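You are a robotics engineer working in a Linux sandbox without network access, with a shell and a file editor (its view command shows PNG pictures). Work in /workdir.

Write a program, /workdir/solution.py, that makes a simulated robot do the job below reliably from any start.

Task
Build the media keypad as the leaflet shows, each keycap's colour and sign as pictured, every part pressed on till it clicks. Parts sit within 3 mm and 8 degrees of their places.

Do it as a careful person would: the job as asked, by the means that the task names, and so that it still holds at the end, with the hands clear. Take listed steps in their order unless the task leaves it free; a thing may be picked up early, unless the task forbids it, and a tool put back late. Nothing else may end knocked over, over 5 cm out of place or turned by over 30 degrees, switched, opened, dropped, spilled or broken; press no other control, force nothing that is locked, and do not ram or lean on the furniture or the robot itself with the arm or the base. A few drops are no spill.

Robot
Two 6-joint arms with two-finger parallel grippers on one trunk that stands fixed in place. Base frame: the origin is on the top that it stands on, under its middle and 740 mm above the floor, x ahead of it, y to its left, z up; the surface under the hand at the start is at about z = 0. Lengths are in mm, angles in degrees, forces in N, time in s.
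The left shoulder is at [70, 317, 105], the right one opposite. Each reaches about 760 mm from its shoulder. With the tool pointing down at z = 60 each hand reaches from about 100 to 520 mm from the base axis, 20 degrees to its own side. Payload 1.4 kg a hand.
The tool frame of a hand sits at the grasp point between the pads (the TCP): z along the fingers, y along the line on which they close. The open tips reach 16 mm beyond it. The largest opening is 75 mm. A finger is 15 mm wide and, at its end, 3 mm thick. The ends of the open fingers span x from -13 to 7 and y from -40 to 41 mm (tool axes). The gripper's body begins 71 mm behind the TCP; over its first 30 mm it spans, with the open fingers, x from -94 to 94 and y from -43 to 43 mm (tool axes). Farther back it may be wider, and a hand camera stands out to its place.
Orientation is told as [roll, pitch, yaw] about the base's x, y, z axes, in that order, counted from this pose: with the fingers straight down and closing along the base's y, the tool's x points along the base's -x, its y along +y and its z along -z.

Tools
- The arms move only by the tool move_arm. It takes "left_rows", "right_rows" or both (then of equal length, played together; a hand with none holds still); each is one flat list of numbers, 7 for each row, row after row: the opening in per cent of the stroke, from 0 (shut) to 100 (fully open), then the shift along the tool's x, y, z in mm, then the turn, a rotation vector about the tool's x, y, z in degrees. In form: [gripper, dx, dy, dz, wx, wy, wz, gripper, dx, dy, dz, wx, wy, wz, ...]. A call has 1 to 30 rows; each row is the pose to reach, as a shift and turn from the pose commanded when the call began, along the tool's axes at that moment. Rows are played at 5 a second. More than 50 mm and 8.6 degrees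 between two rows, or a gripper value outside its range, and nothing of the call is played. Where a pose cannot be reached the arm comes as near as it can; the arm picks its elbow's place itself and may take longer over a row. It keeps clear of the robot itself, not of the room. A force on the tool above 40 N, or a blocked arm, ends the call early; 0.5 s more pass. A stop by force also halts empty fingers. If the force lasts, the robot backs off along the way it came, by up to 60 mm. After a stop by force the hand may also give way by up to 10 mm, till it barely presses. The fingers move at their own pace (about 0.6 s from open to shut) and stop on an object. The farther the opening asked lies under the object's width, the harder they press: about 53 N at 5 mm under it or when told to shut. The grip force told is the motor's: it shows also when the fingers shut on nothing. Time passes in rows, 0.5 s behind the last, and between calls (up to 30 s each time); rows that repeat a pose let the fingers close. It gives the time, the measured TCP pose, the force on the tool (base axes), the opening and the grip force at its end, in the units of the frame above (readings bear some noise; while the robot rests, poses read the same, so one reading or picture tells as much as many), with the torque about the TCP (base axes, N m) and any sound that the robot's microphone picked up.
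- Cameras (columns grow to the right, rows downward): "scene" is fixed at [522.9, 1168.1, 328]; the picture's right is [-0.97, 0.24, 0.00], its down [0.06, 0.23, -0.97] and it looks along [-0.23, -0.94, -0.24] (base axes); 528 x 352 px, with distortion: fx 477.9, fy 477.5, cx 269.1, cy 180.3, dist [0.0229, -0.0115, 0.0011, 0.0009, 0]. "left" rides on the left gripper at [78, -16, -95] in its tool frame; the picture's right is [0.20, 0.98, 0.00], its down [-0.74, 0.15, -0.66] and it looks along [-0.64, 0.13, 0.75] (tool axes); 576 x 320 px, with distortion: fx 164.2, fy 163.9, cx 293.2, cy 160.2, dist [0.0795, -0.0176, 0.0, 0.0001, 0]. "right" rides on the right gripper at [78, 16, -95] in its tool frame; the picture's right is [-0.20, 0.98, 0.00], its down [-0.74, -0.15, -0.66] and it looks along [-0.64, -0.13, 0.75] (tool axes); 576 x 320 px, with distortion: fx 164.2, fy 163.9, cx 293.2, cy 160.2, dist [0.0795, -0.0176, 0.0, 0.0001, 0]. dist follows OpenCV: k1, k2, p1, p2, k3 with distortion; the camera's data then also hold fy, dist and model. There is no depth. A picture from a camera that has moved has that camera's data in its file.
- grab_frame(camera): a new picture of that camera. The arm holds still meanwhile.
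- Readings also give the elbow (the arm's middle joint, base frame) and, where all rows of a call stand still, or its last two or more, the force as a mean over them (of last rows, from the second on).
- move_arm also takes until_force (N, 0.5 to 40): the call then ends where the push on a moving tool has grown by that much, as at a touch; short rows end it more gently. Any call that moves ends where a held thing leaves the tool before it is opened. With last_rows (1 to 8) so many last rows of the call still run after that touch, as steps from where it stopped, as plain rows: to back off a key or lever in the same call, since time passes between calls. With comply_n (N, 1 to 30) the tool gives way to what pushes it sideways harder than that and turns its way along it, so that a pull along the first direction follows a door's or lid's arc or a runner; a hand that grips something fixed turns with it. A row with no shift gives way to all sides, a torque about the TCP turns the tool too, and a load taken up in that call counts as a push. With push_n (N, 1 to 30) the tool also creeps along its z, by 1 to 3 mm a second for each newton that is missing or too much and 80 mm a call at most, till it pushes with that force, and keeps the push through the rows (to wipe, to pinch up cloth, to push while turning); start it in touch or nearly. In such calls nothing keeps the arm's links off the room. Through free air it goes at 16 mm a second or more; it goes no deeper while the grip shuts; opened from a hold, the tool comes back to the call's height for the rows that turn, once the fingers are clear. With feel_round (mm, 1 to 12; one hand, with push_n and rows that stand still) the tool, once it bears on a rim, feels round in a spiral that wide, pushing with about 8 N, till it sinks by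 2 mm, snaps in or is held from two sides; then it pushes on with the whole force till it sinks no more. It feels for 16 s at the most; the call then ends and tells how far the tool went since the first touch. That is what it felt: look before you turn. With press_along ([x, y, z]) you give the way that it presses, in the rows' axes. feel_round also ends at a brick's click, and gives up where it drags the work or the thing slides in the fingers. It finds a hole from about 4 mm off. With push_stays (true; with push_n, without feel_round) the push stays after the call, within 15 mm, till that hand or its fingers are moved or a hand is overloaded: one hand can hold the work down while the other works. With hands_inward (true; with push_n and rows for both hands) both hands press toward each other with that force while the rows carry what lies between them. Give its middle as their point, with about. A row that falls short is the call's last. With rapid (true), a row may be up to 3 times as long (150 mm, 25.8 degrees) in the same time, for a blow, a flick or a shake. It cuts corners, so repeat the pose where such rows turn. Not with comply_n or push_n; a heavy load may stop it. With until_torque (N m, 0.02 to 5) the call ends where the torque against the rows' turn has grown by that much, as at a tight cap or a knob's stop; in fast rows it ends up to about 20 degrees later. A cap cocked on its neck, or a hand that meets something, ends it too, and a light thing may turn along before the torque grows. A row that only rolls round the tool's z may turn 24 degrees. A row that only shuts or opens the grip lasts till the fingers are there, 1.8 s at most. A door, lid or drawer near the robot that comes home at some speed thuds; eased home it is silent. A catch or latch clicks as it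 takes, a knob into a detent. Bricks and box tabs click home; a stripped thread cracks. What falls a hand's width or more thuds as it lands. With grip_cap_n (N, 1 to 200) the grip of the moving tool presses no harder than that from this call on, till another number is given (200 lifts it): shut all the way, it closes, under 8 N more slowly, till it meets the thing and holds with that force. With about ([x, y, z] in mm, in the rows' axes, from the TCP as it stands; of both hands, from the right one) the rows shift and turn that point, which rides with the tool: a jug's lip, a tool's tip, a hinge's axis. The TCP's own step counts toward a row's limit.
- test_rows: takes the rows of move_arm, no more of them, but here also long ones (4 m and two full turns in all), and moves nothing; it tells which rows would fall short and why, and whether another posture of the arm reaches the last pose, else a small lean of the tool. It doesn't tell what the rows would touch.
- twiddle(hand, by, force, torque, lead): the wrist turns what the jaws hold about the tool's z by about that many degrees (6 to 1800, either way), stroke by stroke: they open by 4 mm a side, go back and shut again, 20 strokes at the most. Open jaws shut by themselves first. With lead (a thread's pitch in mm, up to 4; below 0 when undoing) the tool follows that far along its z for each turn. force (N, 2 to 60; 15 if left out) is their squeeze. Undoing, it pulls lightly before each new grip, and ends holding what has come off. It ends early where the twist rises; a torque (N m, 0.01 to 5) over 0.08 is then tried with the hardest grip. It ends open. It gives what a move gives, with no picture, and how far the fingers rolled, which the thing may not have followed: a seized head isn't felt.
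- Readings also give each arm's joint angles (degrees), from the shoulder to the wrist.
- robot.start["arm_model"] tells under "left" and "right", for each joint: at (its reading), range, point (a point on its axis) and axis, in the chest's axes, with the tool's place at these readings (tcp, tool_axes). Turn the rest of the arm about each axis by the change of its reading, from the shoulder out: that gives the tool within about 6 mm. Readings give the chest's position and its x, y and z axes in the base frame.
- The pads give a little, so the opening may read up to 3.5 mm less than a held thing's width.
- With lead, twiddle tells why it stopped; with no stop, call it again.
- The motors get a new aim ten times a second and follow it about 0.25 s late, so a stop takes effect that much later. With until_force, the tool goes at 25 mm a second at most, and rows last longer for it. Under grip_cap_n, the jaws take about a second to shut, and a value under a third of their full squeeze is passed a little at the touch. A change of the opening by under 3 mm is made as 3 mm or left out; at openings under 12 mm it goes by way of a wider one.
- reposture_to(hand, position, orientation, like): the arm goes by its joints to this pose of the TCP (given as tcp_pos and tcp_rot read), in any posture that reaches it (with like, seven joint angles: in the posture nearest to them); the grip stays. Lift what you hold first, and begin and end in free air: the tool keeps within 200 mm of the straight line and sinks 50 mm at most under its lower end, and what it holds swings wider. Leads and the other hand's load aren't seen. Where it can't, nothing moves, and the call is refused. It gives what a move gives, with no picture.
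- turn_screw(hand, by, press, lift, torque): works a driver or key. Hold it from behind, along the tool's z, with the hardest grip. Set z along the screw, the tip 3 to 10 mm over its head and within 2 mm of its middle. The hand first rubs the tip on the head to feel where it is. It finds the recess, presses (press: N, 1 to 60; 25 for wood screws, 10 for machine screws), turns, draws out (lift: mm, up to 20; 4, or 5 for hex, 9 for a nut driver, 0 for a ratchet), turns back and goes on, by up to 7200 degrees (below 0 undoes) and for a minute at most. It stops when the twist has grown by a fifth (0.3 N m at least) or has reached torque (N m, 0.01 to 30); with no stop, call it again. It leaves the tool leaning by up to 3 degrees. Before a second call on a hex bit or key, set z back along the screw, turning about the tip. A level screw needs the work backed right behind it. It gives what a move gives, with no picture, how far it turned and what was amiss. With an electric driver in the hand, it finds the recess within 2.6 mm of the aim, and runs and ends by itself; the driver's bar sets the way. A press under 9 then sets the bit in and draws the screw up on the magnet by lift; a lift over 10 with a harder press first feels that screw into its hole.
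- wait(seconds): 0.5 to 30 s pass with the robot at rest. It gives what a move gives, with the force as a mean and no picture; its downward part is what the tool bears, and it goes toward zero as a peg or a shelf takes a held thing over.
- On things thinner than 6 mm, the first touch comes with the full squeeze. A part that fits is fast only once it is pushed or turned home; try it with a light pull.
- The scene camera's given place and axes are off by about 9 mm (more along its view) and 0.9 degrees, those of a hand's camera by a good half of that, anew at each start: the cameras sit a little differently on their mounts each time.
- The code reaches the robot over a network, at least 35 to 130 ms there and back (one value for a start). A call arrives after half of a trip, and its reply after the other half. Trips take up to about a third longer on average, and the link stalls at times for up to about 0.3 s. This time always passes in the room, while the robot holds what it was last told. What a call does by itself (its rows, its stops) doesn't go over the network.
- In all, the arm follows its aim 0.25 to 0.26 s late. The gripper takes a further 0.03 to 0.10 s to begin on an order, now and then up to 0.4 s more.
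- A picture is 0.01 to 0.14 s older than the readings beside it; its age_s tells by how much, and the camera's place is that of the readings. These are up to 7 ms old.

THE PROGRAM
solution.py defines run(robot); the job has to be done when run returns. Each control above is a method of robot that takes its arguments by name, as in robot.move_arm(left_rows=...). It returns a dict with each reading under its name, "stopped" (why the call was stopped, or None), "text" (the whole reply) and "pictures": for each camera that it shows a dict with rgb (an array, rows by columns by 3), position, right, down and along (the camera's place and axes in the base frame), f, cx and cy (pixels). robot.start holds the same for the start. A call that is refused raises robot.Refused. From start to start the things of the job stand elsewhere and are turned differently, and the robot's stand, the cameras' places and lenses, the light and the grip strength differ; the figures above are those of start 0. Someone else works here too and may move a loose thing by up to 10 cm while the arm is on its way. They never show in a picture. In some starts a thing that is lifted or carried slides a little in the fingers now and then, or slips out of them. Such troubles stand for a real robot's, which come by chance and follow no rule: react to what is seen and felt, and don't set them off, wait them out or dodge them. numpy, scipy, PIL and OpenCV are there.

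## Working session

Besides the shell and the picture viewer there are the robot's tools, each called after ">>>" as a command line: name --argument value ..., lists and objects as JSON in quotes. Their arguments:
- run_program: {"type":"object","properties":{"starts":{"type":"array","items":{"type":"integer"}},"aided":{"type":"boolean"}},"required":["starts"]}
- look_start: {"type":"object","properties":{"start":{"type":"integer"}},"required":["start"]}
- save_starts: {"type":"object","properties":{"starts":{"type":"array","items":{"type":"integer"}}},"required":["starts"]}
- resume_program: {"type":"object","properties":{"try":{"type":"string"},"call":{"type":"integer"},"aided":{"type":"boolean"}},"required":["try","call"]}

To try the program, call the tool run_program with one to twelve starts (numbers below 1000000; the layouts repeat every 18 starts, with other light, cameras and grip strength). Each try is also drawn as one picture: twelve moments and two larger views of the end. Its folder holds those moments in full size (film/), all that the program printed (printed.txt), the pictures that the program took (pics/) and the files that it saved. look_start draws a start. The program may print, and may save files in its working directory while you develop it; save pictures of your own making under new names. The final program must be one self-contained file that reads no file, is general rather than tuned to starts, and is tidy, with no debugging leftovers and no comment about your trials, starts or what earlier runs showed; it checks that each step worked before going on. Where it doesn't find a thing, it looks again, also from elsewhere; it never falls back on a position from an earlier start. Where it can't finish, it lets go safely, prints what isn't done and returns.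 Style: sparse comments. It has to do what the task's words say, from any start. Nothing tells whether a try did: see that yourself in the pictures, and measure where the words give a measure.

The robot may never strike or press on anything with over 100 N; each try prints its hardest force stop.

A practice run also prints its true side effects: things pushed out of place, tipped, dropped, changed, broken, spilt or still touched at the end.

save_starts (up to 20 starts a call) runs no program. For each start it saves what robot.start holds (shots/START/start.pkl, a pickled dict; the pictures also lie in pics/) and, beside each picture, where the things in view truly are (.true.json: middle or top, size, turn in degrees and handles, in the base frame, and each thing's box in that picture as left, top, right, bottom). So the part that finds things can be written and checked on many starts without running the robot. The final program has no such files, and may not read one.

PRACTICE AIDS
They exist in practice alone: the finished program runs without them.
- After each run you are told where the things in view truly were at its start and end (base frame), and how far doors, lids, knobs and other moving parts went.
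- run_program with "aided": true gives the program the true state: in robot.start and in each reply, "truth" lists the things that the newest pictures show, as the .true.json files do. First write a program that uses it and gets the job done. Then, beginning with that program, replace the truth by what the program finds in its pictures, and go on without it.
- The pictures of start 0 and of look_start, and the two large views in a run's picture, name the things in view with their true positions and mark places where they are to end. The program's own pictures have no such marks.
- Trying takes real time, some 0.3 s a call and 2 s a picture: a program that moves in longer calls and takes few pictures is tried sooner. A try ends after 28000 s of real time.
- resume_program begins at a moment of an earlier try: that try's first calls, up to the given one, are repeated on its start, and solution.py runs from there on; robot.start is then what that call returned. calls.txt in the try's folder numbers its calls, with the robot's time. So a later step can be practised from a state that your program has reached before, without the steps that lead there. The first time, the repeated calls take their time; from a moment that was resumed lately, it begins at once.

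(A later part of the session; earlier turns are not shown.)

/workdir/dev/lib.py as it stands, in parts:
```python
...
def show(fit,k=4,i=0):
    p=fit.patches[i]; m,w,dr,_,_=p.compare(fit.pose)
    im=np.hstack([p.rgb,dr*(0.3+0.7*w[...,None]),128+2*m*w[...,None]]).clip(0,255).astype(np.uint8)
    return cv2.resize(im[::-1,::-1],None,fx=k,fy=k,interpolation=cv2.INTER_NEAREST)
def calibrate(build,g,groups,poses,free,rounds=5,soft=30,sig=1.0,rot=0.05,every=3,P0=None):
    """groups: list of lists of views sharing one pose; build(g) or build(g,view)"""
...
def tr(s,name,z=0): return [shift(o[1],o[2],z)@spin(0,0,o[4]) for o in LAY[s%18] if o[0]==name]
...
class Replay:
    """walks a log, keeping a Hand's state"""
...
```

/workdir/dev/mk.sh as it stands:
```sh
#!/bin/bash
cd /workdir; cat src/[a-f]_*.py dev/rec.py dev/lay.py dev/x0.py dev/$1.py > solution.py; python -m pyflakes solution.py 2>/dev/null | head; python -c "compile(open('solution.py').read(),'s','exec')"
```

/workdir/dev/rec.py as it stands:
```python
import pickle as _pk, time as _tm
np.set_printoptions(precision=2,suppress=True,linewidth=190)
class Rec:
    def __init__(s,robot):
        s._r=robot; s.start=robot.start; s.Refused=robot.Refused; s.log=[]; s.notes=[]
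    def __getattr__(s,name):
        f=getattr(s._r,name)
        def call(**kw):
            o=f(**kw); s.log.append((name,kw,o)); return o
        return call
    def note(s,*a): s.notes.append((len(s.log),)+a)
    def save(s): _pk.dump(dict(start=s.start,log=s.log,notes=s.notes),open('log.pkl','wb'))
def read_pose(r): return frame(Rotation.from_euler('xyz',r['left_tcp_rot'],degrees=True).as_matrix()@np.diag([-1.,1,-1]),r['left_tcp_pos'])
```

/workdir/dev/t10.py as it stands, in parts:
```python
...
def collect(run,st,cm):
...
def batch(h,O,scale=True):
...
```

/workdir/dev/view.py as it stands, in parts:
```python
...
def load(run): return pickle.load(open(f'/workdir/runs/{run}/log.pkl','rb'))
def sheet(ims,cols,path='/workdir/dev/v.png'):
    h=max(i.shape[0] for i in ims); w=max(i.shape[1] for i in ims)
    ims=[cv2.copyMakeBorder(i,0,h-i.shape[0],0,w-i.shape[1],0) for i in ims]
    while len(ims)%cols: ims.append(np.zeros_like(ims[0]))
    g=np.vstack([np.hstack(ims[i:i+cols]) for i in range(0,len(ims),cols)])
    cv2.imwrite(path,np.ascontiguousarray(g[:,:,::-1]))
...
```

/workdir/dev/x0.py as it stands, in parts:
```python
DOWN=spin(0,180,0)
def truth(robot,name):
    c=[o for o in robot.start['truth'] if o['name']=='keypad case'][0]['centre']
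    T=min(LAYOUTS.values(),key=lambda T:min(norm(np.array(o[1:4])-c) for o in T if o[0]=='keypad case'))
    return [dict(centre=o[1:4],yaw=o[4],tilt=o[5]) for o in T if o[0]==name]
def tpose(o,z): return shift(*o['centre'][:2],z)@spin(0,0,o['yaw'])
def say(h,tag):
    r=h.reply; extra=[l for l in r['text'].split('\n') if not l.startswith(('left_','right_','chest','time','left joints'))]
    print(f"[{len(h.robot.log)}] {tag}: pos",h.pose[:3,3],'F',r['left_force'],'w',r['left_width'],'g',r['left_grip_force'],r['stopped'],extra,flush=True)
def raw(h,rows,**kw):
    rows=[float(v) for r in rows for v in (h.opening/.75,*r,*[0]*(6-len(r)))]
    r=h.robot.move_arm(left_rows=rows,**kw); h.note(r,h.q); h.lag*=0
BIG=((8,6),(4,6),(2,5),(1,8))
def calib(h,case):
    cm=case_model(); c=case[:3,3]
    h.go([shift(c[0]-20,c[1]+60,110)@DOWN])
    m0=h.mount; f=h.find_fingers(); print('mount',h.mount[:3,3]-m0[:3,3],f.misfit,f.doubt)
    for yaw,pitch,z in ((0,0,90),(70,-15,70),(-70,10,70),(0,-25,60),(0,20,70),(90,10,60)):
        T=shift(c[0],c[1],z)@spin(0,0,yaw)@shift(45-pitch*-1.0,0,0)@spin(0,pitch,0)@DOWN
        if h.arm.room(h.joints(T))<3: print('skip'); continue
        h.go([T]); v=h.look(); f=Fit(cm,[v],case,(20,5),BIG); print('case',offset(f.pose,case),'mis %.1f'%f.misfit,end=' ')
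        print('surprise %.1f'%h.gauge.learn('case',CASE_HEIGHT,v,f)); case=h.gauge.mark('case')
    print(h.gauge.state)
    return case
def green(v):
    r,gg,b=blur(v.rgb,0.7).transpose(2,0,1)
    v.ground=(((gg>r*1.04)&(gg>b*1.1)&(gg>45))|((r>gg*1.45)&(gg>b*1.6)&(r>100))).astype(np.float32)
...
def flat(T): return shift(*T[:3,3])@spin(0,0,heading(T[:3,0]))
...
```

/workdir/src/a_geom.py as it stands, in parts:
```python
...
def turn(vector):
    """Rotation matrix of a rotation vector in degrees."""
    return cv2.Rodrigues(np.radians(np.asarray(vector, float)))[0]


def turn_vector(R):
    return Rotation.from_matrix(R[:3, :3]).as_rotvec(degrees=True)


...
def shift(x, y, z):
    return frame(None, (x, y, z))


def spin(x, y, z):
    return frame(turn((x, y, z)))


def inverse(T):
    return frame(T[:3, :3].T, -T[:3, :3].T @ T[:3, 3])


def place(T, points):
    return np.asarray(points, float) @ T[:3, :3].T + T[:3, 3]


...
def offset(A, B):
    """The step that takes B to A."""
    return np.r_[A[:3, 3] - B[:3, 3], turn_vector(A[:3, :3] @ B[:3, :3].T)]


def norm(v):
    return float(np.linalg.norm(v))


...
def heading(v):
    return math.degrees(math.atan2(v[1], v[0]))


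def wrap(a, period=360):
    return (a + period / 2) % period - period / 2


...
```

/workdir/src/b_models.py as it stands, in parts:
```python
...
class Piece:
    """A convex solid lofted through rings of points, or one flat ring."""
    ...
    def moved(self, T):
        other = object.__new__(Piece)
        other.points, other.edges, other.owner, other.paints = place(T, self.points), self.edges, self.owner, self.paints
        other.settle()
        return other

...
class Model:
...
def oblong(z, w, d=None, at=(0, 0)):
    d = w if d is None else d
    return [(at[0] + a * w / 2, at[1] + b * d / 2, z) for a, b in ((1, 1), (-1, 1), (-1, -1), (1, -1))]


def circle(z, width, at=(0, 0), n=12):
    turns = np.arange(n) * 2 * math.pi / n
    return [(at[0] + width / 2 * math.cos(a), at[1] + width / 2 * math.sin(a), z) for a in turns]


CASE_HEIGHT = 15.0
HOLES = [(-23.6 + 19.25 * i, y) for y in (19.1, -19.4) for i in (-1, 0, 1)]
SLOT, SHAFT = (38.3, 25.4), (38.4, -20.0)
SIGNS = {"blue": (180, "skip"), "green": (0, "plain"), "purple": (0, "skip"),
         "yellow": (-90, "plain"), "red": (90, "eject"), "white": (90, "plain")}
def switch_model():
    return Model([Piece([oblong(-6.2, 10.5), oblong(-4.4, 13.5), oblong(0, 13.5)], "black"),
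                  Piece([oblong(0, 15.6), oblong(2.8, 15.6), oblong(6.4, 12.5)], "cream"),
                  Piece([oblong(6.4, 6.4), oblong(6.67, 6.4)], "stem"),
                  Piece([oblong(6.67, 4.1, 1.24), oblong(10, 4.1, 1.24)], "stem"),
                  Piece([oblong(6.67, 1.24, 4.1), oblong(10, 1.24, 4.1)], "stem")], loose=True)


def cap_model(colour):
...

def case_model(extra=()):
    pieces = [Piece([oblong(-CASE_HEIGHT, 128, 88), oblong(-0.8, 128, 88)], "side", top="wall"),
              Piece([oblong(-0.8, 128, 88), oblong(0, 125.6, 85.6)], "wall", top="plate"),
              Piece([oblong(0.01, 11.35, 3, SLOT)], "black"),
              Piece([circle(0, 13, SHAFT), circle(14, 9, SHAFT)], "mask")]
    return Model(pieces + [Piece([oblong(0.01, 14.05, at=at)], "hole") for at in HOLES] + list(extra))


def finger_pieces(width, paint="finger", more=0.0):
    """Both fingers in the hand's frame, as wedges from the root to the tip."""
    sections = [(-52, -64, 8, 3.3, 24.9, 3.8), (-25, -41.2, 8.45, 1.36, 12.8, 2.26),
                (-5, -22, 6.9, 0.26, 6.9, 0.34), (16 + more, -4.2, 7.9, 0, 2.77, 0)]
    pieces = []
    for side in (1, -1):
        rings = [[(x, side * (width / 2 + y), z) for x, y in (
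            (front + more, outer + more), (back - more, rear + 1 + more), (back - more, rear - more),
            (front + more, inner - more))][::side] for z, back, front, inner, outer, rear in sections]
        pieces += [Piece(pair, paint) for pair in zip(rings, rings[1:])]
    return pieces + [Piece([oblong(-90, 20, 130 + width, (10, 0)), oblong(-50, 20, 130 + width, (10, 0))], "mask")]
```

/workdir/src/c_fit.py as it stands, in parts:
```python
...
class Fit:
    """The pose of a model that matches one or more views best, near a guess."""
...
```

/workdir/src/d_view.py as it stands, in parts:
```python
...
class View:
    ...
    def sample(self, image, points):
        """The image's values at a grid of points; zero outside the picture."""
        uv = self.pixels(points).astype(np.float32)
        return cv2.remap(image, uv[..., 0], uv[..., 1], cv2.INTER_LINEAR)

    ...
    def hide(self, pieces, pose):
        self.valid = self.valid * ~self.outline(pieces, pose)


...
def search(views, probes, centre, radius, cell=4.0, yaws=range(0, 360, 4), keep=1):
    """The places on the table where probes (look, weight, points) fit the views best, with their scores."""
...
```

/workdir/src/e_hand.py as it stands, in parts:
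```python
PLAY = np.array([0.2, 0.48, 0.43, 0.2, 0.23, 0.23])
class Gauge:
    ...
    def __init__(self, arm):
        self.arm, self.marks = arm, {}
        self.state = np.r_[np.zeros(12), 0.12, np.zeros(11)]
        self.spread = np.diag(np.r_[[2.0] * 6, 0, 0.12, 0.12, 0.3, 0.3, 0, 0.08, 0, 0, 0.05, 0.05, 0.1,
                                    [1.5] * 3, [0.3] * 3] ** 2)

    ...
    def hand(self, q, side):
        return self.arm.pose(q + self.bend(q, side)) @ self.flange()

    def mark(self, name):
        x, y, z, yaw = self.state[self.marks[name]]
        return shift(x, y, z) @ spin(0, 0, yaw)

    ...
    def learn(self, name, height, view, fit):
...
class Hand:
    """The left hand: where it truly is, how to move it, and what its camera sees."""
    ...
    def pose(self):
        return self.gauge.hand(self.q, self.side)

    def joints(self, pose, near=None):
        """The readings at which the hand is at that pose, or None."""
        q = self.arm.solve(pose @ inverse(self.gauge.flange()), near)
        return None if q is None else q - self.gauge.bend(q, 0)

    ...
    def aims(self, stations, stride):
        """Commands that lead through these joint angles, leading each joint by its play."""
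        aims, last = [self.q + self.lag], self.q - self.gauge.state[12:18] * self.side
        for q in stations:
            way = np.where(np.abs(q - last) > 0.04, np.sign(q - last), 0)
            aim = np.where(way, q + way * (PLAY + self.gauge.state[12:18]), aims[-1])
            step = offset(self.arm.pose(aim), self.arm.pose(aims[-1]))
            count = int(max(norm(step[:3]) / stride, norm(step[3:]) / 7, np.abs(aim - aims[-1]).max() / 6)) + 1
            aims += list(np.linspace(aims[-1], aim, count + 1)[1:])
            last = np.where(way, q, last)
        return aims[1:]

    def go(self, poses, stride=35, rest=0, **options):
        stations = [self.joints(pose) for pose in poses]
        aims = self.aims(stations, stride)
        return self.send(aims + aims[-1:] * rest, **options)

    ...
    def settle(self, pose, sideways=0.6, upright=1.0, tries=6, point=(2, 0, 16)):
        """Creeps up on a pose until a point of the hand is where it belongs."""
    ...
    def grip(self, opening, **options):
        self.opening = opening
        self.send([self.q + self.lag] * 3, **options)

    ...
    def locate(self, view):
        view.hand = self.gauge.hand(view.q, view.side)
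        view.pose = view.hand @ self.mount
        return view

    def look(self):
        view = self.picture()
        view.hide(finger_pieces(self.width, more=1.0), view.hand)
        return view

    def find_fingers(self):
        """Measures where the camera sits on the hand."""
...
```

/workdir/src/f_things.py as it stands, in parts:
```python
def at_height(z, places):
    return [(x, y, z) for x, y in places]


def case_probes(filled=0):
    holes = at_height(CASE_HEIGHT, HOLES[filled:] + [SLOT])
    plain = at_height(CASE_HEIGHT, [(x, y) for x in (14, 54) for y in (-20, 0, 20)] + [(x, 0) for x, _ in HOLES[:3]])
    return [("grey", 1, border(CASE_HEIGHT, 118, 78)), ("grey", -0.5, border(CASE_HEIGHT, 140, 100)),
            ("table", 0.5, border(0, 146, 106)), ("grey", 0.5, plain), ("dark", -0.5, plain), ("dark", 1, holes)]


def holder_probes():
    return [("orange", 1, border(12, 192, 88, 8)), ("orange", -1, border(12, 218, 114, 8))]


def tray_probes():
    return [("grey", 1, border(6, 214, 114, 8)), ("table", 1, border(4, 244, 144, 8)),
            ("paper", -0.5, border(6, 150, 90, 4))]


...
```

View /workdir/dev/v.png

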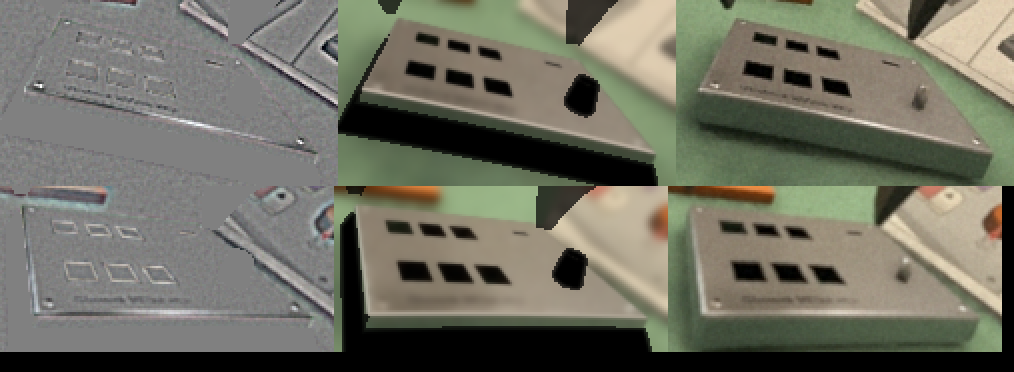

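```bash
cd /workdir/dev && cat > t15.py <<'EOF'
from t10 import *
def cm(g):
    hs,yb,sx,sy,sw,sd=g
    return Model([Piece([oblong(-1,140,100)],'mask'),Piece([oblong(-.5,116,66,(0,3))],'plate'),Piece([oblong(0.01,sw,sd,(sx,sy))],"black"),Piece([circle(0,13,(38,-20)),circle(14,9,(38,-20))],"mask")]+[Piece([oblong(.01,hs,at=(-23+i*19,y))],'hole') for y in (yb,-yb) for i in (-1,0,1)])
g=np.array([13.6,19,38,25,11.2,2.8])
if __name__=='__main__':
  G=[];P=[]; OO=[]
  for run,st in (('010_start2',2),('010_start12',12)):
    h,O=collect(run,st,cm(g)); batch(h,O); O.sort(key=lambda o:norm(o[1][:3,3]))
    for v,M,f in O[:9]: G.append([v]); P.append(f.pose)
    pickle.dump((h.gauge.state,h.gauge.spread,h.mount),open(f'cal{st}.pkl','wb'))
  g,P=calibrate(cm,g,G,P,list(range(6)),rounds=7,every=3)
  ims=[]
  for run,st in (('010_start2',2),('010_start12',12)):
    R=Replay(run); h=R.h; h.gauge.state,_,h.mount=pickle.load(open(f'cal{st}.pkl','rb')); n=0
    for name,pr,z,key in (('holder',holder_probes(),12,'switch holder'),('tray',tray_probes(),4,'keycap tray')):
      vs=[h.look() for c,tag in R if tag==name]; G=tr(st,key)[0]
      sc,T=search(vs,pr,G[:2,3],30,2,np.arange(-6,7,1)+heading(G[:3,0]))[0]; print(name,sc,offset(T,G))
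      x,y=np.meshgrid(np.arange(-135,135,.5),np.arange(80,-80,-.5)); P=place(T,np.dstack([x,y,x*0+z]))
      w=sum(v.sample(v.valid,P) for v in vs); ims.append((sum(v.sample(v.rgb*v.valid[...,None],P) for v in vs)/(w[...,None]+1e-6)).clip(0,255).astype(np.uint8))
  V.sheet(ims,2)
EOF
python t15.py
```

```text
mount [ 9.35  2.62 -1.12]
9/0.6 9/4.3 11/4.2 13/2.3 11/3.7 12/2.9 12/2.8 8/2.8 10/2.0 9/0.7 11/3.0 13/1.9 11/2.1 12/1.9 13/1.8 8/2.9 11/2.3 13/1.3 
rms [0.65 0.57 0.74 0.35 0.28 0.11] scale -0.02 +- 0.26 
 off [ 0.   -0.6  -0.15 -0.83 -1.29 -0.19] comp [ 0.    0.09  0.18 -0.07 -0.46 -0.  ] 
 bl [ 0.16 -0.    0.   -0.    0.14  0.07] fl [-1.3  -0.45 -1.97 -0.28 -0.31  0.03] [306.23 275.7   15.33 -62.43]
mount [ 3.3   5.63 -3.11]
11/0.6 11/2.2 11/2.7 14/2.1 10/2.7 8/2.5 8/2.1 10/1.1 12/2.1 14/3.0 15/2.9 15/1.3 13/2.8 11/2.1 14/3.2 8/3.9 12/2.7 12/5.3 14/3.3 14/1.9 15/0.6 12/2.5 
rms [0.87 0.74 0.67 0.41 0.24 0.16] scale -0.68 +- 0.26 
 off [-0.   -0.32  0.54  0.23  0.13 -0.12] comp [ 0.    0.08 -0.09  0.94  0.25  0.  ] 
 bl [ 0.19  0.   -0.    0.01  0.15  0.06] fl [-1.03  0.3  -0.52 -0.22 -0.37  0.  ] [387.65 298.18  15.48 -42.98]
0 5168 [13.48 19.04 37.97 25.04 11.18  2.78]
3 4896 [13.42 19.08 38.04 25.06 11.18  2.81]
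6 4914 [13.42 19.09 38.06 25.08 11.18  2.79]
sd [0.01 0.01 0.04 0.02 0.08 0.05]
holder 0.6326367855072021 [-12.  -8.   0.   0.   0.  -1.]
tray 0.8775662779808044 [-2. -8.  0.  0.  0.  0.]
holder 0.6926910281181335 [-12.  -2.   0.   0.   0.   1.]
tray 0.9115226864814758 [-2. -4.  0.  0.  0.  0.]
```

View /workdir/dev/v.png

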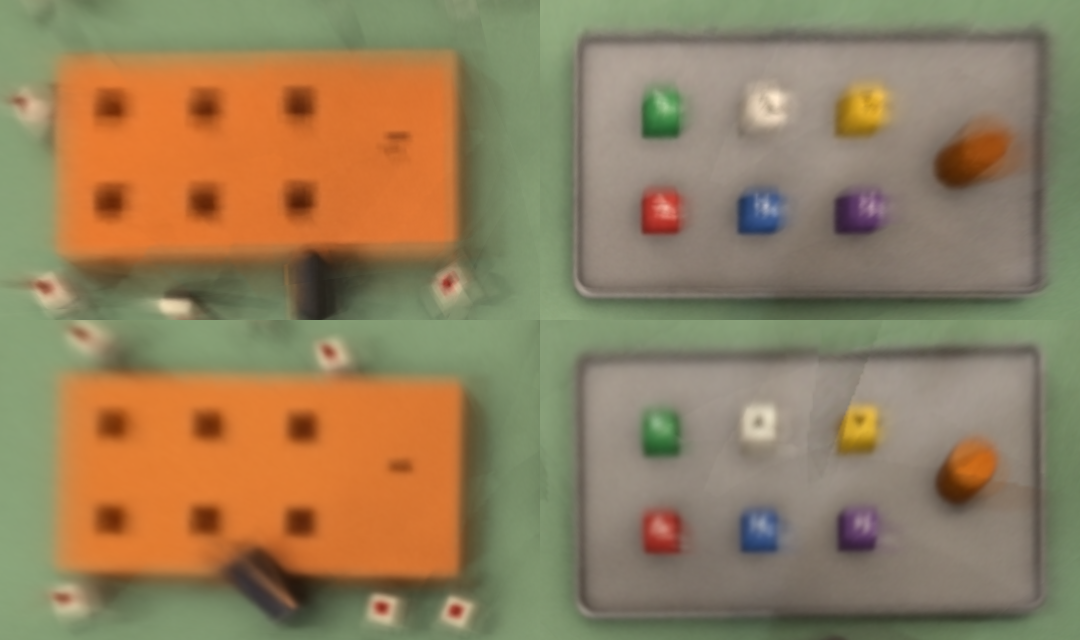

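```bash
cd /workdir && python - <<'EOF'
s=open('src/b_models.py').read()
s=s.replace("HOLES = [(-23.6 + 19.25 * i, y) for y in (19.1, -19.4) for i in (-1, 0, 1)]\nSLOT, SHAFT = (38.3, 25.4), (38.4, -20.0)","HOLES = [(-23 + 19 * i, y) for y in (19.05, -19.05) for i in (-1, 0, 1)]\nSLOT, SHAFT = (38.0, 25.0), (38.0, -19.5)")
a=s.index("def case_model"); b=s.index("def finger_pieces")
s=s[:a]+'''def case_model(extra=()):
    """The plate's openings only: its glossy rim shows no steady edge."""
    pieces = [Piece([oblong(-1, 140, 100)], "mask"), Piece([oblong(-0.5, 116, 66, (0, 3))], "plate"),
              Piece([oblong(0.01, 11.2, 2.8, SLOT)], "black"),
              Piece([circle(0, 13, SHAFT), circle(14, 9, SHAFT)], "mask")]
    return Model(pieces + [Piece([oblong(0.01, 13.5, at=at)], "hole") for at in HOLES] + list(extra))


'''+s[b:]
open('src/b_models.py','w').write(s)
s=open('src/e_hand.py').read()
s=s.replace("self.state = np.r_[np.zeros(12), 0.12, np.zeros(11)]","self.state = np.r_[np.zeros(12), 0.16, 0, 0, 0, 0.12, 0.06, -1, 0, -1.3, 0, 0, 0]")
s=s.replace("0.08, 0, 0, 0.05, 0.05, 0.1,","0.05, 0, 0, 0.03, 0.05, 0.04,")
open('src/e_hand.py','w').write(s)
EOF
cd dev; cat > t16.py <<'EOF'
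from t10 import *
def hm(g):
    W,D,hs,x0,p,yr,sx,sy=g
    return Model([Piece([oblong(-14,W+8,D+8),oblong(-6,W,D)],'mask'),Piece([oblong(-6,W,D),oblong(0,W,D)],'side',top='top'),Piece([oblong(0.01,11.2,2.8,(sx,sy))],"black")]+[Piece([oblong(.01,hs,at=(x0+i*p,y))],'hole') for y in (yr,-yr) for i in (-1,0,1)])
def tm(g):
    W,D,c=g
    def ring(z,W,D): return [(a*(W/2-e),b*(D/2-f),z) for a,b,es in ((1,1,0),(-1,1,1),(-1,-1,0),(1,-1,1)) for e,f in ([(0,c),(c,0)][::1-2*es])]
    return Model([Piece([ring(-11,W+8,D+8),ring(-3,W,D)],'mask'),Piece([ring(-3,W,D),ring(0,W,D)],'rim',top='rim'),Piece([oblong(0.01,W-10,D-10)],'mask')])
g=np.array([204,100,14,-32,48,24,64,5.]); gt=np.array([230,130,5.])
if __name__=='__main__':
  G=[];P=[];H={}
  for run,st in (('010_start2',2),('010_start12',12)):
    h,O=collect(run,st,case_model()); R=Replay(run); R.h.gauge=h.gauge; R.h.mount=h.mount; h=R.h
    vs=[h.look() for c,tag in R if tag=='holder']; T=tr(st,'switch holder')[0]; H[st]=h,vs
    sc,T=search(vs,holder_probes(),T[:2,3],30,2,np.arange(-6,7,1)+heading(T[:3,0]))[0]; T=shift(0,0,12)@T
    for v in vs:
        f=Fit(hm(g),[v],T,(6,1),((2,10),(1,10))); print(offset(f.pose,T),'%.0f'%f.misfit); G.append([v]); P.append(f.pose)
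  g,P2=calibrate(hm,g,G[::2],P[::2],[0,1,2,3,5,6,7],rounds=5,every=2)
  for st,(h,vs) in H.items():
    T=P[0] if st==2 else P[-1]
    for v in vs:
        h.locate(v); f=Fit(hm(g),[v],T,(6,1),((2,10),(1,10))); e=offset(f.pose,T); s=h.gauge.learn('holder',12,v,f); T=h.gauge.mark('holder'); print(e,'%.0f %.1f'%(f.misfit,s))
    print(h.gauge.state)
    pickle.dump((h.gauge.state,h.gauge.spread,h.mount,h.gauge.marks),open(f'cal{st}.pkl','wb'))
  V.sheet([show(Fit(hm(g),G[i],P[i],(8,3),((1,4),)),2) for i in (0,14)],1)
EOF
python t16.py | grep -v "/"
```

```text
mount [ 9.35  2.62 -1.12]
[ 2.81 -5.23  0.34  1.88 -1.24  0.53] 19
[ 0.14  2.23 -1.44  0.95  1.35 -0.85] 11
[-1.68  1.89 -0.45  0.98  1.13  0.14] 12
[ 2.58  3.41 -0.23  2.28  1.25  1.32] 10
[12.31  3.27 -2.04 -0.07  0.1   0.26] 12
[-3.89  1.64  3.57  2.54  3.61 -0.49] 9
[ 1.29 -3.15  0.5  -1.52  0.43 -1.62] 9
[ 5.91  0.02 -1.4   1.23  0.73  0.73] 12
[2.61 1.95 2.1  2.7  2.89 0.45] 8
[ 6.85 -2.43 -3.02  1.05 -1.66  0.11] 12
[14.51  6.11 -6.5   0.05  0.2  -0.21] 12
[ 1.36 -3.18 -0.11 -1.09  0.75 -1.94] 10
mount [ 3.3   5.63 -3.11]
[ 9.69  1.29 -4.88 -0.38 -0.16  0.21] 12
[ 4.44 -2.15 -2.44  1.58 -0.53  0.61] 8
[-0.49 -2.36  2.21  1.29  1.24  0.47] 12
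[ 5.02 -1.12 -4.02  0.83  0.32  0.59] 9
[ 9.39  1.37 -4.48 -0.17  0.01  0.16] 12
[ 7.73  1.85 -3.69  0.14  0.59  0.59] 11
[-0.18  0.91  1.94  2.41  0.85  1.48] 10
[-4.35 -2.12  2.25  1.59  1.54  0.41] 10
[ 7.3   0.68 -3.14 -0.44  0.33  0.05] 12
[ 5.73 -0.86 -4.75  1.   -0.41  0.82] 10
[ 5.65 -0.97 -3.42  1.13 -2.02  3.17] 11
[ 8.14  2.58 -3.6   0.22  0.43  0.78] 11
0 9853 [204.21 100.07  14.04 -31.87  48.    24.    64.03   5.14]
2 9784 [204.38 100.06  14.04 -31.67  48.    23.94  64.05   5.18]
4 9774 [204.68 100.1   14.02 -31.4   48.    23.95  64.2    5.2 ]
sd [0.03 0.02 0.02 0.02 0.02 0.07 0.04]
[-2.09 -1.95  0.01  0.94 -0.58 -0.03] 19 12.0
[-25.5   15.13   6.43  -1.     4.94   0.93] 15 34.3
[  5.84  -5.18 -11.6    2.49   3.52   1.15] 17 22.5
[-22.46   8.76   1.27   0.23   2.72  -1.35] 13 25.4
[-4.13 -3.42 -4.73 -0.28 -1.13 -0.81] 12 10.7
[ 1.49 -2.72 -2.88 -0.57  7.34 -2.36] 13 37.8
[-2.24  2.06 -3.59 -0.66  1.49  2.65] 10 14.2
[-3.43  5.54 -5.33  0.65 -1.37  0.15] 13 13.1
[ 3.5  -1.73 -7.25 -0.33  1.97 -2.65] 9 18.1
[-4.6  -4.4   3.51 -2.4   4.79  2.02] 13 28.7
[-5.91  0.04 -6.41  0.49 -0.88  0.31] 12 12.2
[ 0.46  3.58 -4.51  1.64  2.83  0.02] 12 18.1
[ -20.43    0.92    0.4    -1.48   -1.47    0.31    0.     -0.1     0.09   -1.25   -1.1     0.      0.13    0.      0.      0.02    0.23    0.41   -1.41   -0.88   -2.11   -0.27   -1.02
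   -0.3   318.34  362.16   13.5   -41.31  421.62  608.24   14.21 -114.24]
[ 1.69 -0.99 -1.19 -0.54 -0.58 -0.52] 12 4.7
[-4.24 -2.22 -3.2   2.03 -0.57  0.12] 9 11.2
[-5.56 -1.34  1.27  0.6  -0.03  0.24] 10 4.3
[ 2.41  1.27 -4.69 -0.36 -0.16 -0.02] 10 6.8
[ 0.38 -0.78 -2.03 -0.14 -0.06 -0.15] 11 2.6
[-1.5   0.21 -1.44  0.06  0.63  0.17] 11 2.6
[-6.33 -0.45  1.68  2.07 -1.3   1.62] 11 15.7
[ 2.55 -0.46 -3.91 -0.76 -1.36  0.03] 11 10.1
[-1.17  0.38 -0.26 -0.37  0.32 -0.45] 12 3.8
[ 0.92  0.64 -2.32 -0.19  0.04 -0.  ] 11 3.7
[-1.46 -1.17  0.48  0.74 -2.24  2.47] 11 14.3
[-0.27  0.9  -0.57  0.24  0.47  0.21] 11 2.3
[   4.63   -0.04    0.77    0.37    0.11   -0.25    0.      0.04   -0.15    0.69    0.39    0.      0.13    0.      0.      0.03    0.15    0.01    0.11    0.55   -3.62   -0.19   -0.41
   -0.06  387.07  271.77   16.63  -47.68  504.37  431.93   10.56 -139.63]
```

```bash
cd /workdir/dev; cat > t17.py <<'EOF'
from t16 import *
h,O=collect('010_start2',2,case_model()); R=Replay('010_start2'); R.h.gauge=h.gauge; R.h.mount=h.mount; h=R.h
vs=[h.look() for c,tag in R if tag=='holder']; T=tr(2,'switch holder')[0]
sc,T=search(vs,holder_probes(),T[:2,3],30,2,np.arange(-6,7,1)+heading(T[:3,0]))[0]; T=shift(0,0,12)@T
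ims=[]
for i in (0,1,4,5,8,10):
    f=Fit(hm(g),[vs[i]],T,(6,1),((2,10),(1,10))); im=show(f,1); k=500/im.shape[1]*1.5; ims.append(cv2.resize(im,None,fx=k,fy=k)[:260])
V.sheet(ims,2)
EOF
python t17.py >/dev/null
```

```text
(no output)
```

View /workdir/dev/v.png

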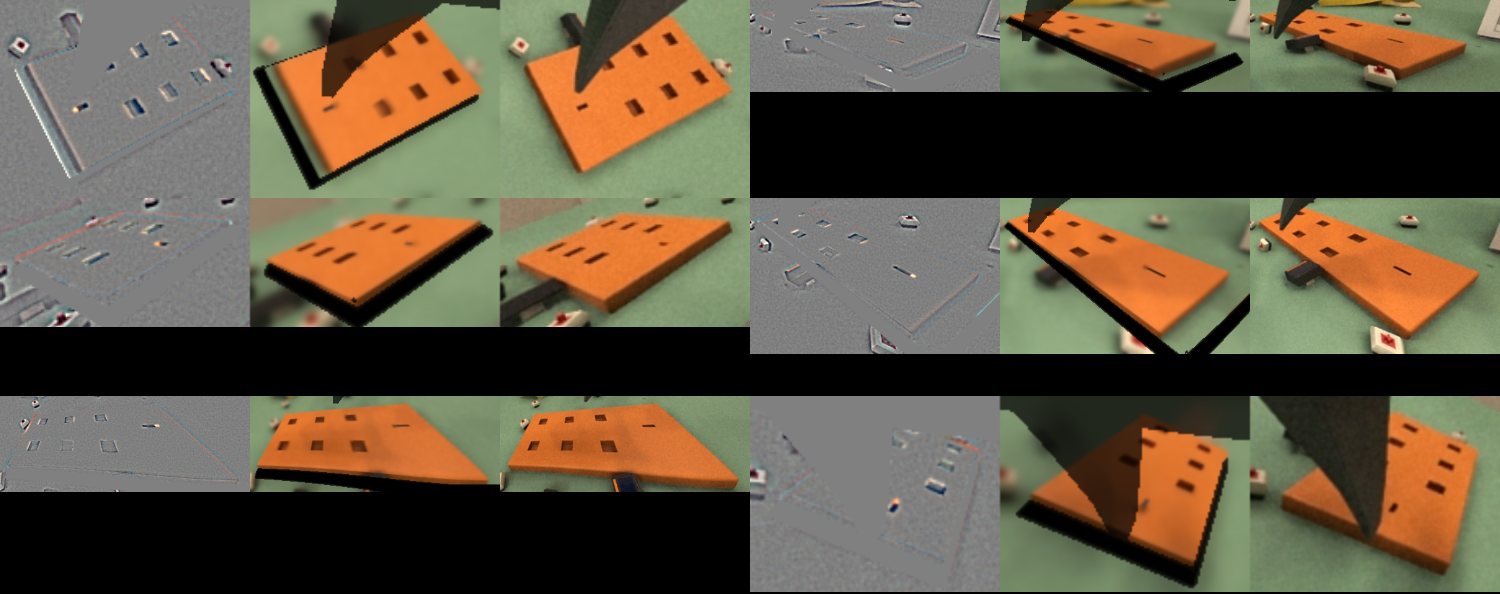

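```bash
cd /workdir/dev; sed -i 's/g=np.array(\[204,100,14,-32,48,24,64,5.\])/g=np.array([204,100,14,-25.5,48,24,72,5.])/; s/((2,10),(1,10))); print(offset(f.pose,T),.%.0f.%f.misfit);/((4,5),(2,10),(1,10)));/' t16.py; python t16.py | grep -v "/"
```

```text
mount [ 9.35  2.62 -1.12]
mount [ 3.3   5.63 -3.11]
0 8850 [204.07 100.05  13.97 -25.61  48.    23.93  71.97   5.16]
2 8858 [204.19 100.17  14.01 -25.67  48.    23.89  71.83   5.21]
4 8910 [204.26 100.32  13.97 -25.76  48.    23.86  71.79   5.31]
sd [0.03 0.02 0.02 0.02 0.01 0.07 0.03]
[ 0.31  0.34 -0.56 -0.04 -0.1  -0.11] 12 3.3
[ 0.3   3.06 -2.91  0.97  0.29  0.3 ] 10 6.7
[ 0.56 -0.14 -2.37  0.32  0.37 -0.27] 11 3.8
[ 1.24  0.12 -2.6   0.19  0.27  0.03] 9 3.5
[-1.34 -0.38 -0.55  0.26 -0.11  0.34] 10 2.8
[ 0.83  0.84 -1.24  0.78  0.39 -0.13] 8 5.4
[-0.08  0.8  -0.91  0.71 -0.37 -0.03] 8 4.7
[-0.91  0.32  0.18  0.77  0.2   0.38] 10 4.4
[ 0.63 -1.42 -0.55 -0.05  0.02 -0.03] 8 2.0
[-0.05 -0.02  0.04  0.28 -0.07 -0.03] 9 1.3
[ 0.    0.12  0.03  0.25 -0.28 -0.16] 8 2.0
[-0.19  0.07 -0.4   0.5   0.15  0.07] 8 2.9
[  -3.82   -0.96    0.64   -0.6    -1.46   -0.07    0.      0.05    0.01    0.47    0.16    0.      0.16    0.      0.     -0.01    0.14    0.11   -1.64   -0.38   -1.2    -0.13   -0.13
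    0.02  306.95  291.52   15.76  -58.52  484.02  490.34   11.36 -131.48]
[-1.15  1.69 -0.93  0.19  0.35  0.35] 11 3.9
[ 1.83  0.4  -1.36  0.33  0.22 -0.  ] 6 3.0
[-1.07  1.26  0.57 -0.25  0.5  -0.41] 9 4.2
[ 0.37  0.51 -1.81  1.27  0.19  0.32] 7 7.2
[-0.99  0.88 -0.09  0.71  0.11  0.21] 9 4.0
[-0.09 -1.43 -0.29  0.18 -0.19 -0.27] 8 2.6
[-1.43  2.55  0.56 -0.97  0.21 -0.45] 14 6.5
[ 0.12 -0.09 -0.39  0.4   0.22 -0.15] 8 2.5
[-1.88 -1.08 -0.16  0.03  0.38  0.04] 10 3.0
[ 0.17  0.04 -0.76  0.55  0.03 -0.01] 8 2.8
[ 0.72  1.13  0.28  0.09 -0.02 -0.01] 9 1.7
[ 0.28 -0.83 -0.43  0.05 -0.26 -0.18] 9 2.0
[  -0.38   -0.39    0.06    0.32    0.02   -0.12    0.      0.05   -0.      0.63    0.23    0.      0.19    0.      0.     -0.01    0.13    0.06   -1.42    0.58   -0.8    -0.18   -0.05
   -0.07  388.87  299.89   15.63  -42.59  492.02  470.96   11.74 -134.59]
```

```bash
cd /workdir && python - <<'EOF'
s=open('src/b_models.py').read()
s=s.replace("CASE_HEIGHT = 15.0","CASE_HEIGHT, HOLDER_HEIGHT, TRAY_FLOOR = 16.0, 12.0, 4.0")
s=s.replace("def finger_pieces",'''def holder_model():
    pieces = [Piece([oblong(-14, 212, 108), oblong(-6, 204, 100)], "mask"),
              Piece([oblong(-6, 204, 100), oblong(0, 204, 100)], "side", top="top"),
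              Piece([oblong(0.01, 11.2, 2.8, (72, 5.1))], "black")]
    return Model(pieces + [Piece([oblong(0.01, 14, at=at)], "hole") for at in SOCKETS])


def finger_pieces''').replace("SIGNS = {","SOCKETS = [(-25.5 + 48 * i, y) for y in (24, -24) for i in (-1, 0, 1)]\nSIGNS = {")
open('src/b_models.py','w').write(s)
s=open('src/e_hand.py').read()
s=s.replace("np.r_[[2.0] * 6, 0, 0.12","np.r_[0, [2.0] * 5, 0, 0.12")
open('src/e_hand.py','w').write(s)
EOF
cd dev; cat > t18.py <<'EOF'
from lib import *
from scipy.optimize import least_squares
import t16
for run,st in (('010_start2',2),('010_start12',12)):
    R=Replay(run); h=R.h; O=[]; TV=[]
    S={'case':[case_model(),case_probes(),16,tr(st,'keypad case')[0]],'holder':[holder_model(),holder_probes(),12,tr(st,'switch holder')[0]]}
    for c,tag in R:
        if c==1: h.find_fingers()
        if tag=='tray': TV.append(h.look())
        if tag not in S: continue
        m,pr,z,T=S[tag]; v=h.look()
        if tag not in h.gauge.marks or len(O)<4: sc,T=search([v],pr,T[:2,3],50,2,np.arange(-8,9,2)+heading(T[:3,0]))[0]; T=shift(0,0,z)@T
        f=Fit(m,[v],T,(8,3),((4,5),(2,10),(1,10))[tag=='case':])
        if tag=='case' and v.sample(v.valid,place(f.pose,at_height(0,HOLES+[SLOT]))[None]).min()<.9: continue
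        O.append((tag,v,inverse(v.hand)@f.pose,f)); s=h.gauge.learn(tag,z,v,f); S[tag][3]=h.gauge.mark(tag)
    print(h.gauge.state)
    for tag,v,M,f in O[::2]: print(tag,offset(h.locate(v).hand@M,h.gauge.mark(tag)),'doubt',f.doubt,'d %.0f'%norm((inverse(v.pose)@v.hand@M)[:3,3]))
    for col in ('green','red','blue','purple','yellow'):
        m=cap_model(col); T=tr(st,col+' keycap',4)[0]; T[:2,3]+=h.gauge.mark('case')[:2,3]-tr(st,'keypad case')[0][:2,3]; o=[]
        for v in TV:
            if v.sample(v.valid,place(T,oblong(5,30))[None]).min()<.9: continue
            f=min((Fit(m,[v],shift(a,b,0)@T,(6,6,.3,.3,.3,5),((2,8),(1,8)),prior=T,around=T) for a in (-4,4) for b in (-4,4)),key=lambda f:f.cost); o.append((v,f.pose))
        if len(o)>1:
            P=np.array([T[:3,3] for v,T in o]); f=Fit(m,[v for v,T in o],o[0][1],(6,1),((2,8),(1,10))); print(col,len(o),'sd',P.std(0),'multi',f.pose[:3,3],f.doubt[:3])
EOF
python t18.py
```

```text
[   0.     -0.94    0.34   -0.52   -1.44   -0.04    0.      0.06    0.05    0.43    0.09    0.      0.16    0.      0.     -0.      0.14    0.11   -1.72   -0.43   -1.35   -0.14   -0.13
    0.02  305.46  275.11   16.4   -62.32  495.33  461.7    11.73 -135.25]
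case [-1.43 -0.65  0.73 -0.91  0.43  0.  ] doubt [0.16 0.03 0.13 0.06 0.06 0.04] d 271
case [-0.24 -0.74 -0.14  0.38  0.2  -0.07] doubt [0.05 0.24 0.2  0.09 0.1  0.07] d 309
case [-0.57 -0.6   1.88 -0.64  0.87  0.12] doubt [0.08 0.07 0.17 0.11 0.12 0.06] d 222
case [-1.34 -0.98 -2.14 -0.37  0.99 -0.18] doubt [0.45 0.05 0.31 0.12 0.13 0.11] d 295
case [-0.76 -0.39  0.99 -0.69  0.38 -0.08] doubt [0.19 0.05 0.21 0.11 0.11 0.07] d 251
case [-0.93 -0.54  0.71 -1.06  0.65  0.06] doubt [0.29 0.22 0.36 0.14 0.14 0.09] d 323
case [ 0.01 -0.6  -0.37 -0.44  0.17 -0.01] doubt [0.25 0.1  0.2  0.08 0.08 0.07] d 267
case [ 0.2   1.11 -0.8  -0.85  0.24  0.03] doubt [0.31 0.59 0.6  0.21 0.2  0.17] d 337
case [ 1.01  0.39  0.2  -0.52 -0.12 -0.19] doubt [0.25 0.05 0.18 0.09 0.09 0.08] d 236
holder [-1.48 -0.86  2.4   0.24  0.4   0.04] doubt [0.13 0.15 0.22 0.07 0.08 0.04] d 302
holder [-0.64  0.55  0.24  0.2   0.33 -0.33] doubt [0.19 0.11 0.1  0.05 0.06 0.08] d 280
holder [-1.85 -0.1  -0.38  0.17  0.04  0.15] doubt [0.3  0.18 0.1  0.04 0.05 0.05] d 325
holder [ 0.31  0.5  -0.44  0.39 -0.27 -0.11] doubt [0.02 0.02 0.03 0.04 0.03 0.02] d 188
holder [ 0.84 -0.78 -0.53 -0.16  0.15 -0.1 ] doubt [0.02 0.03 0.03 0.03 0.03 0.02] d 180
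holder [ 0.13 -0.15  0.27  0.24 -0.17 -0.03] doubt [0.2  0.23 0.15 0.07 0.07 0.07] d 277
green 6 sd [0.64 0.41 0.09] multi [225.37 172.45   4.92] [0.07 0.08 0.07]
red 7 sd [0.52 0.49 0.1 ] multi [194.07 208.89   4.75] [0.06 0.06 0.06]
blue 6 sd [0.72 0.5  0.03] multi [157.99 177.64   5.5 ] [0.06 0.09 0.08]
purple 5 sd [0.59 0.58 0.05] multi [122.07 146.02   6.08] [0.07 0.11 0.11]
yellow 5 sd [0.76 0.63 0.05] multi [152.79 109.84   5.87] [0.09 0.17 0.13]
[   0.     -0.41   -0.29    0.42    0.02   -0.12    0.      0.05    0.04    0.58    0.2     0.      0.2     0.      0.     -0.01    0.13    0.07   -1.51    0.6    -0.67   -0.19   -0.05
   -0.07  389.09  297.71   16.19  -42.97  493.11  468.18   12.19 -134.97]
case [ 0.29 -0.19 -0.56 -0.76  0.07 -0.05] doubt [0.35 0.09 0.28 0.11 0.11 0.09] d 291
case [-0.56  0.33  0.69 -0.35  0.08 -0.09] doubt [0.1  0.08 0.2  0.16 0.15 0.06] d 251
case [-0.78 -0.37  0.06 -0.77  0.34 -0.23] doubt [0.24 0.08 0.18 0.08 0.09 0.07] d 240
case [-0.39 -0.01  1.47 -0.35  0.03 -0.08] doubt [0.09 0.07 0.14 0.1  0.09 0.06] d 194
case [-0.68  0.7   0.76 -0.43  0.22 -0.16] doubt [0.18 0.07 0.1  0.06 0.06 0.07] d 182
case [ 1.53 -1.02 -2.16  0.2   0.68 -0.03] doubt [0.73 0.59 0.65 0.26 0.25 0.21] d 359
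case [ 0.57 -1.56 -0.44 -0.33  0.36  0.2 ] doubt [0.43 0.09 0.31 0.12 0.13 0.11] d 298
case [ 0.37  2.21 -2.42 -0.94  0.43  0.17] doubt [0.24 0.59 0.57 0.22 0.22 0.18] d 334
case [ 0.46 -0.45 -0.88  0.26 -0.06 -0.01] doubt [0.16 0.1  0.21 0.13 0.14 0.07] d 272
case [ 1.56 -1.5  -0.41  0.41  0.52  0.32] doubt [0.64 0.3  0.35 0.16 0.16 0.17] d 293
case [ 0.18 -0.47 -0.75 -0.16 -0.12  0.03] doubt [0.33 0.15 0.42 0.21 0.21 0.11] d 309
holder [-0.92 -0.69  0.19  0.51  0.27  0.18] doubt [0.22 0.08 0.12 0.04 0.06 0.05] d 295
holder [-0.5   0.65  1.28 -0.27  0.65 -0.17] doubt [0.04 0.02 0.05 0.03 0.04 0.01] d 215
holder [-0.97  1.35  0.61  0.63  0.16  0.35] doubt [0.16 0.04 0.09 0.03 0.05 0.04] d 276
holder [-0.77  1.93  0.6  -1.09  0.24 -0.48] doubt [0.1  0.05 0.14 0.06 0.08 0.04] d 238
holder [-1.89 -1.04  0.37  0.03  0.36  0.05] doubt [0.17 0.08 0.08 0.03 0.04 0.04] d 272
holder [ 0.77  1.18  0.32 -0.02  0.09 -0.14] doubt [0.12 0.08 0.09 0.05 0.06 0.06] d 256
green 6 sd [0.37 0.25 0.07] multi [221.78 199.76   4.24] [0.09 0.09 0.11]
red 7 sd [0.36 0.28 0.09] multi [186.35 232.31   3.9 ] [0.07 0.07 0.05]
blue 7 sd [0.5  0.25 0.08] multi [154.03 196.57   4.2 ] [0.07 0.07 0.06]Traceback (most recent call last):
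  File "/workdir/dev/t18.py", line 19, in <module>
    m=cap_model(col); T=tr(st,col+' keycap',4)[0]; T[:2,3]+=h.gauge.mark('case')[:2,3]-tr(st,'keypad case')[0][:2,3]; o=[]
                        ~~~~~~~~~~~~~~~~~~~~~~^^^
IndexError: list index out of range
```

```bash
cd /workdir
python - <<'EOF'
s=open('src/e_hand.py').read()
a=s.index("            aim = np.where(way"); b=s.index("            last = np.where")
s=s[:a]+'''            lead = way * (PLAY + self.gauge.state[12:18])
            start, aim = np.where(way, last + lead, aims[-1]), np.where(way, q + lead, aims[-1])
            step = offset(self.arm.pose(aim), self.arm.pose(start))
            count = int(max(norm(step[:3]) / stride, norm(step[3:]) / 6.5, np.abs(aim - start).max() / 6)) + 1
            aims += list(np.linspace(start, aim, count + 1)[1:])
'''+s[b:]
s=s.replace("stride=35","stride=30")
open('src/e_hand.py','w').write(s)
s=open('dev/x0.py').read()
a=s.index("def calib"); b=s.index("def green")
s=s[:a]+'''def calib(h,name,T,views):
    m,pr,z={'case':(case_model(),case_probes(),16),'holder':(holder_model(),holder_probes(),12)}[name]; c=T[:3,3]; hd=heading(c-h.arm.root)
    for yaw,pitch,d in views:
        P=shift(c[0],c[1],z)@spin(0,0,hd)@spin(0,-pitch,0)@spin(0,0,yaw)@shift(45,0,d)@DOWN
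        if h.arm.room(h.joints(P))<3: print('skip'); continue
        h.go([P],rest=1); v=h.look(); sc,G=search([v],pr,T[:2,3],45,2,np.arange(-8,9,2)+heading(T[:3,0]))[0]
        f=Fit(m,[v],shift(0,0,z)@G,(8,3),((2,10),(1,10))); print(name,offset(f.pose,T),'mis %.1f'%f.misfit,'surprise %.1f'%h.gauge.learn(name,z,v,f)); T=h.gauge.mark(name)
    return T
'''+s[b:]
s=s.replace("""l.startswith(('left_','right_','chest','time','left joints'))]""","""l.startswith(('left_','right_','chest','time','left joints','stopped'))]""").replace("r['stopped'],extra","(r['stopped'] or '')[:70],extra")
open('dev/x0.py','w').write(s)
EOF
cat > dev/x1.py <<'EOF'
def grasp(a,z,pitch=0): return spin(0,0,a)@shift(0,0,z)@spin(0,pitch,0)@DOWN@shift(-1.85,0,-16)
def up(T,z): return shift(0,0,z)@T
def room(h,T): return h.arm.room(h.joints(T))
def rise(h,z=70):
    for _ in range(2):
        if h.pose[2,3]<z-8: h.go([up(h.pose,z-h.pose[2,3])])
def pick(h,m,P,G,opening,slack):
    rise(h); h.opening=opening; h.go([P@G@shift(0,0,-45)],rest=1); v=h.look()
    P=min((Fit(m,[v],shift(a,b,0)@P,slack,((2,8),(1,8)),prior=P,around=P) for a in (-4,4) for b in (-4,4)),key=lambda f:f.cost).pose
    for d in (16,0):
        h.go([P@G@shift(0,0,-d)]); h.settle(P@G@shift(0,0,-d),1,1.5,2); v=h.look(); f=Fit(m,[v],P,np.minimum(slack,2),((1,10),)); print(' part',offset(f.pose,P),'%.0f'%f.misfit,'free',offset(Fit(m,[v],f.pose,(3,2),((1,10),)).pose,f.pose)); P=f.pose
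    h.settle(P@G,0.8,0.8,4); h.grip(0); say(h,'grip'); held=inverse(h.pose)@P; held[1,3]=0
    R=G[:3,:3].T; held[:3,:3]=turn((0,turn_vector(held[:3,:3]@R.T)[1],0))@R
    h.go([h.pose@shift(0,0,-30)],rest=1); v=h.look(); f=Fit(m,[v],v.hand@held,(.4,1)); print(' held',offset(inverse(v.hand)@f.pose,held),'%.0f'%f.misfit)
    rise(h); return held
class Job:
    def __init__(s,h,case): s.h,s.case,s.extra=h,case,[]
    def see(s,hide=None,learn=False):
        v=s.h.look()
        if hide: v.hide(hide[0].pieces,v.hand@hide[1])
        T=flat(s.case); T[2,3]=16; f=Fit(case_model(s.extra),[v],s.case,(3,3,.3,.15,.15,2),((2,5),(1,8)),prior=T); d=offset(f.pose,s.case); s.case=f.pose; return v,d,f
    def status(s,tag,m,held,home):
        say(s.h,tag); v,d,c=s.see((m,held)); print('      in home',offset(inverse(s.case@home)@v.hand@held,np.eye(4)),'case',d[[0,1,2,5]],'%.0f'%c.misfit)
    def attempt(s,m,held,home,above,off,depth=3):
        h=s.h; goal=lambda z: s.case@shift(off[0],off[1],z)@home@inverse(held)
        h.go([goal(above+8),goal(above+1.5)]); v,d,c=s.see((m,held)); h.settle(goal(above+1.5),.4,1,8)
        print('--- attempt',off,'start',offset(inverse(s.case@home)@h.pose@held,np.eye(4)))
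        h.go([goal(-depth)],stride=4,rest=1); s.status('down',m,held,home)
    def push(s,m,held,home,F):
        for f in F: raw(s.h,[(0,0,0)]*5,push_n=f); s.status('push%d'%f,m,held,home)
    def relax(s):
        raw(s.h,[(0,0,0)]*8,push_n=1); say(s.h,'relax')
def begin(robot):
    h=Hand(robot); case=tpose(truth(robot,'keypad case')[0],16)
    h.go([shift(case[0,3]-20,case[1,3]+60,110)@DOWN],rest=1); h.find_fingers()
    case=calib(h,'case',case,((0,10,80),(70,0,60),(-70,15,60),(0,-10,45)))
    calib(h,'holder',tpose(truth(robot,'switch holder')[0],12),((0,20,80),(-50,25,60),(50,25,60)))
    return h,Job(h,h.gauge.mark('case'))
EOF
cat > dev/e5.py <<'EOF'
def work(robot):
    h,job=begin(robot); sm=switch_model(); SL=np.array([6,6,.2,.3,.3,8])
    S=sorted(truth(robot,'key switch'),key=lambda o:norm(np.array(o['centre'])-h.arm.root))
    for k in (0,1):
        P=tpose(S[k],6.2); a=max((0,90,180,270),key=lambda a:room(h,P@grasp(a,0))-abs(wrap(a+S[k]['yaw']-20))/20); P=P@spin(0,0,a); G=grasp(0,0.5)
        held=pick(h,sm,P,G,30,SL)
        home=max([shift(*HOLES[k],0)@spin(0,0,a) for a in (0,180)],key=lambda T:room(h,job.case@T@inverse(held)))
        h.go([up(job.case@home@inverse(held),35)])
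        if k==1:
            for off in ((2.6,0),(0,2.6),(-1.8,0)): job.attempt(sm,held,home,6.2,off,0)
        job.attempt(sm,held,home,6.2,(0,0)); job.push(sm,held,home,(6,10,15,22)); job.relax(); h.grip(24); say(h,'open'); rise(h,55)
        v,d,c=job.see(); f=Fit(Model(sm.pieces[1:]),[v],job.case@home,(2,2)); print('seated',offset(inverse(job.case@home)@f.pose,np.eye(4)),f.misfit)
        job.extra+=[p.moved(home) for p in sm.pieces[1:]]
    m=cap_model('green'); P=tpose(truth(robot,'green keycap')[0],4); home=shift(*HOLES[1],6.5)
    G=max([grasp(a,1.5) for a in (0,180)],key=lambda G:min(room(h,P@G),room(h,job.case@home@G)))
    held=pick(h,m,P,G,32,SL); h.go([up(job.case@home@inverse(held),35)])
    for off in ((3,0),(0,2),(-2,0),(1.2,0),(0,0)): job.attempt(m,held,home,4,off,2)
    job.push(m,held,home,(6,10,15,22)); job.relax(); h.grip(26); say(h,'open'); rise(h,55)
    v,d,c=job.see(); f=Fit(m,[v],job.case@home,(2,2)); print('seated',offset(inverse(job.case@home)@f.pose,np.eye(4)),f.misfit)
EOF
sed -i 's#dev/x0.py#dev/x0.py dev/x1.py#' dev/mk.sh; dev/mk.sh e5
```

```text
(no output)
```

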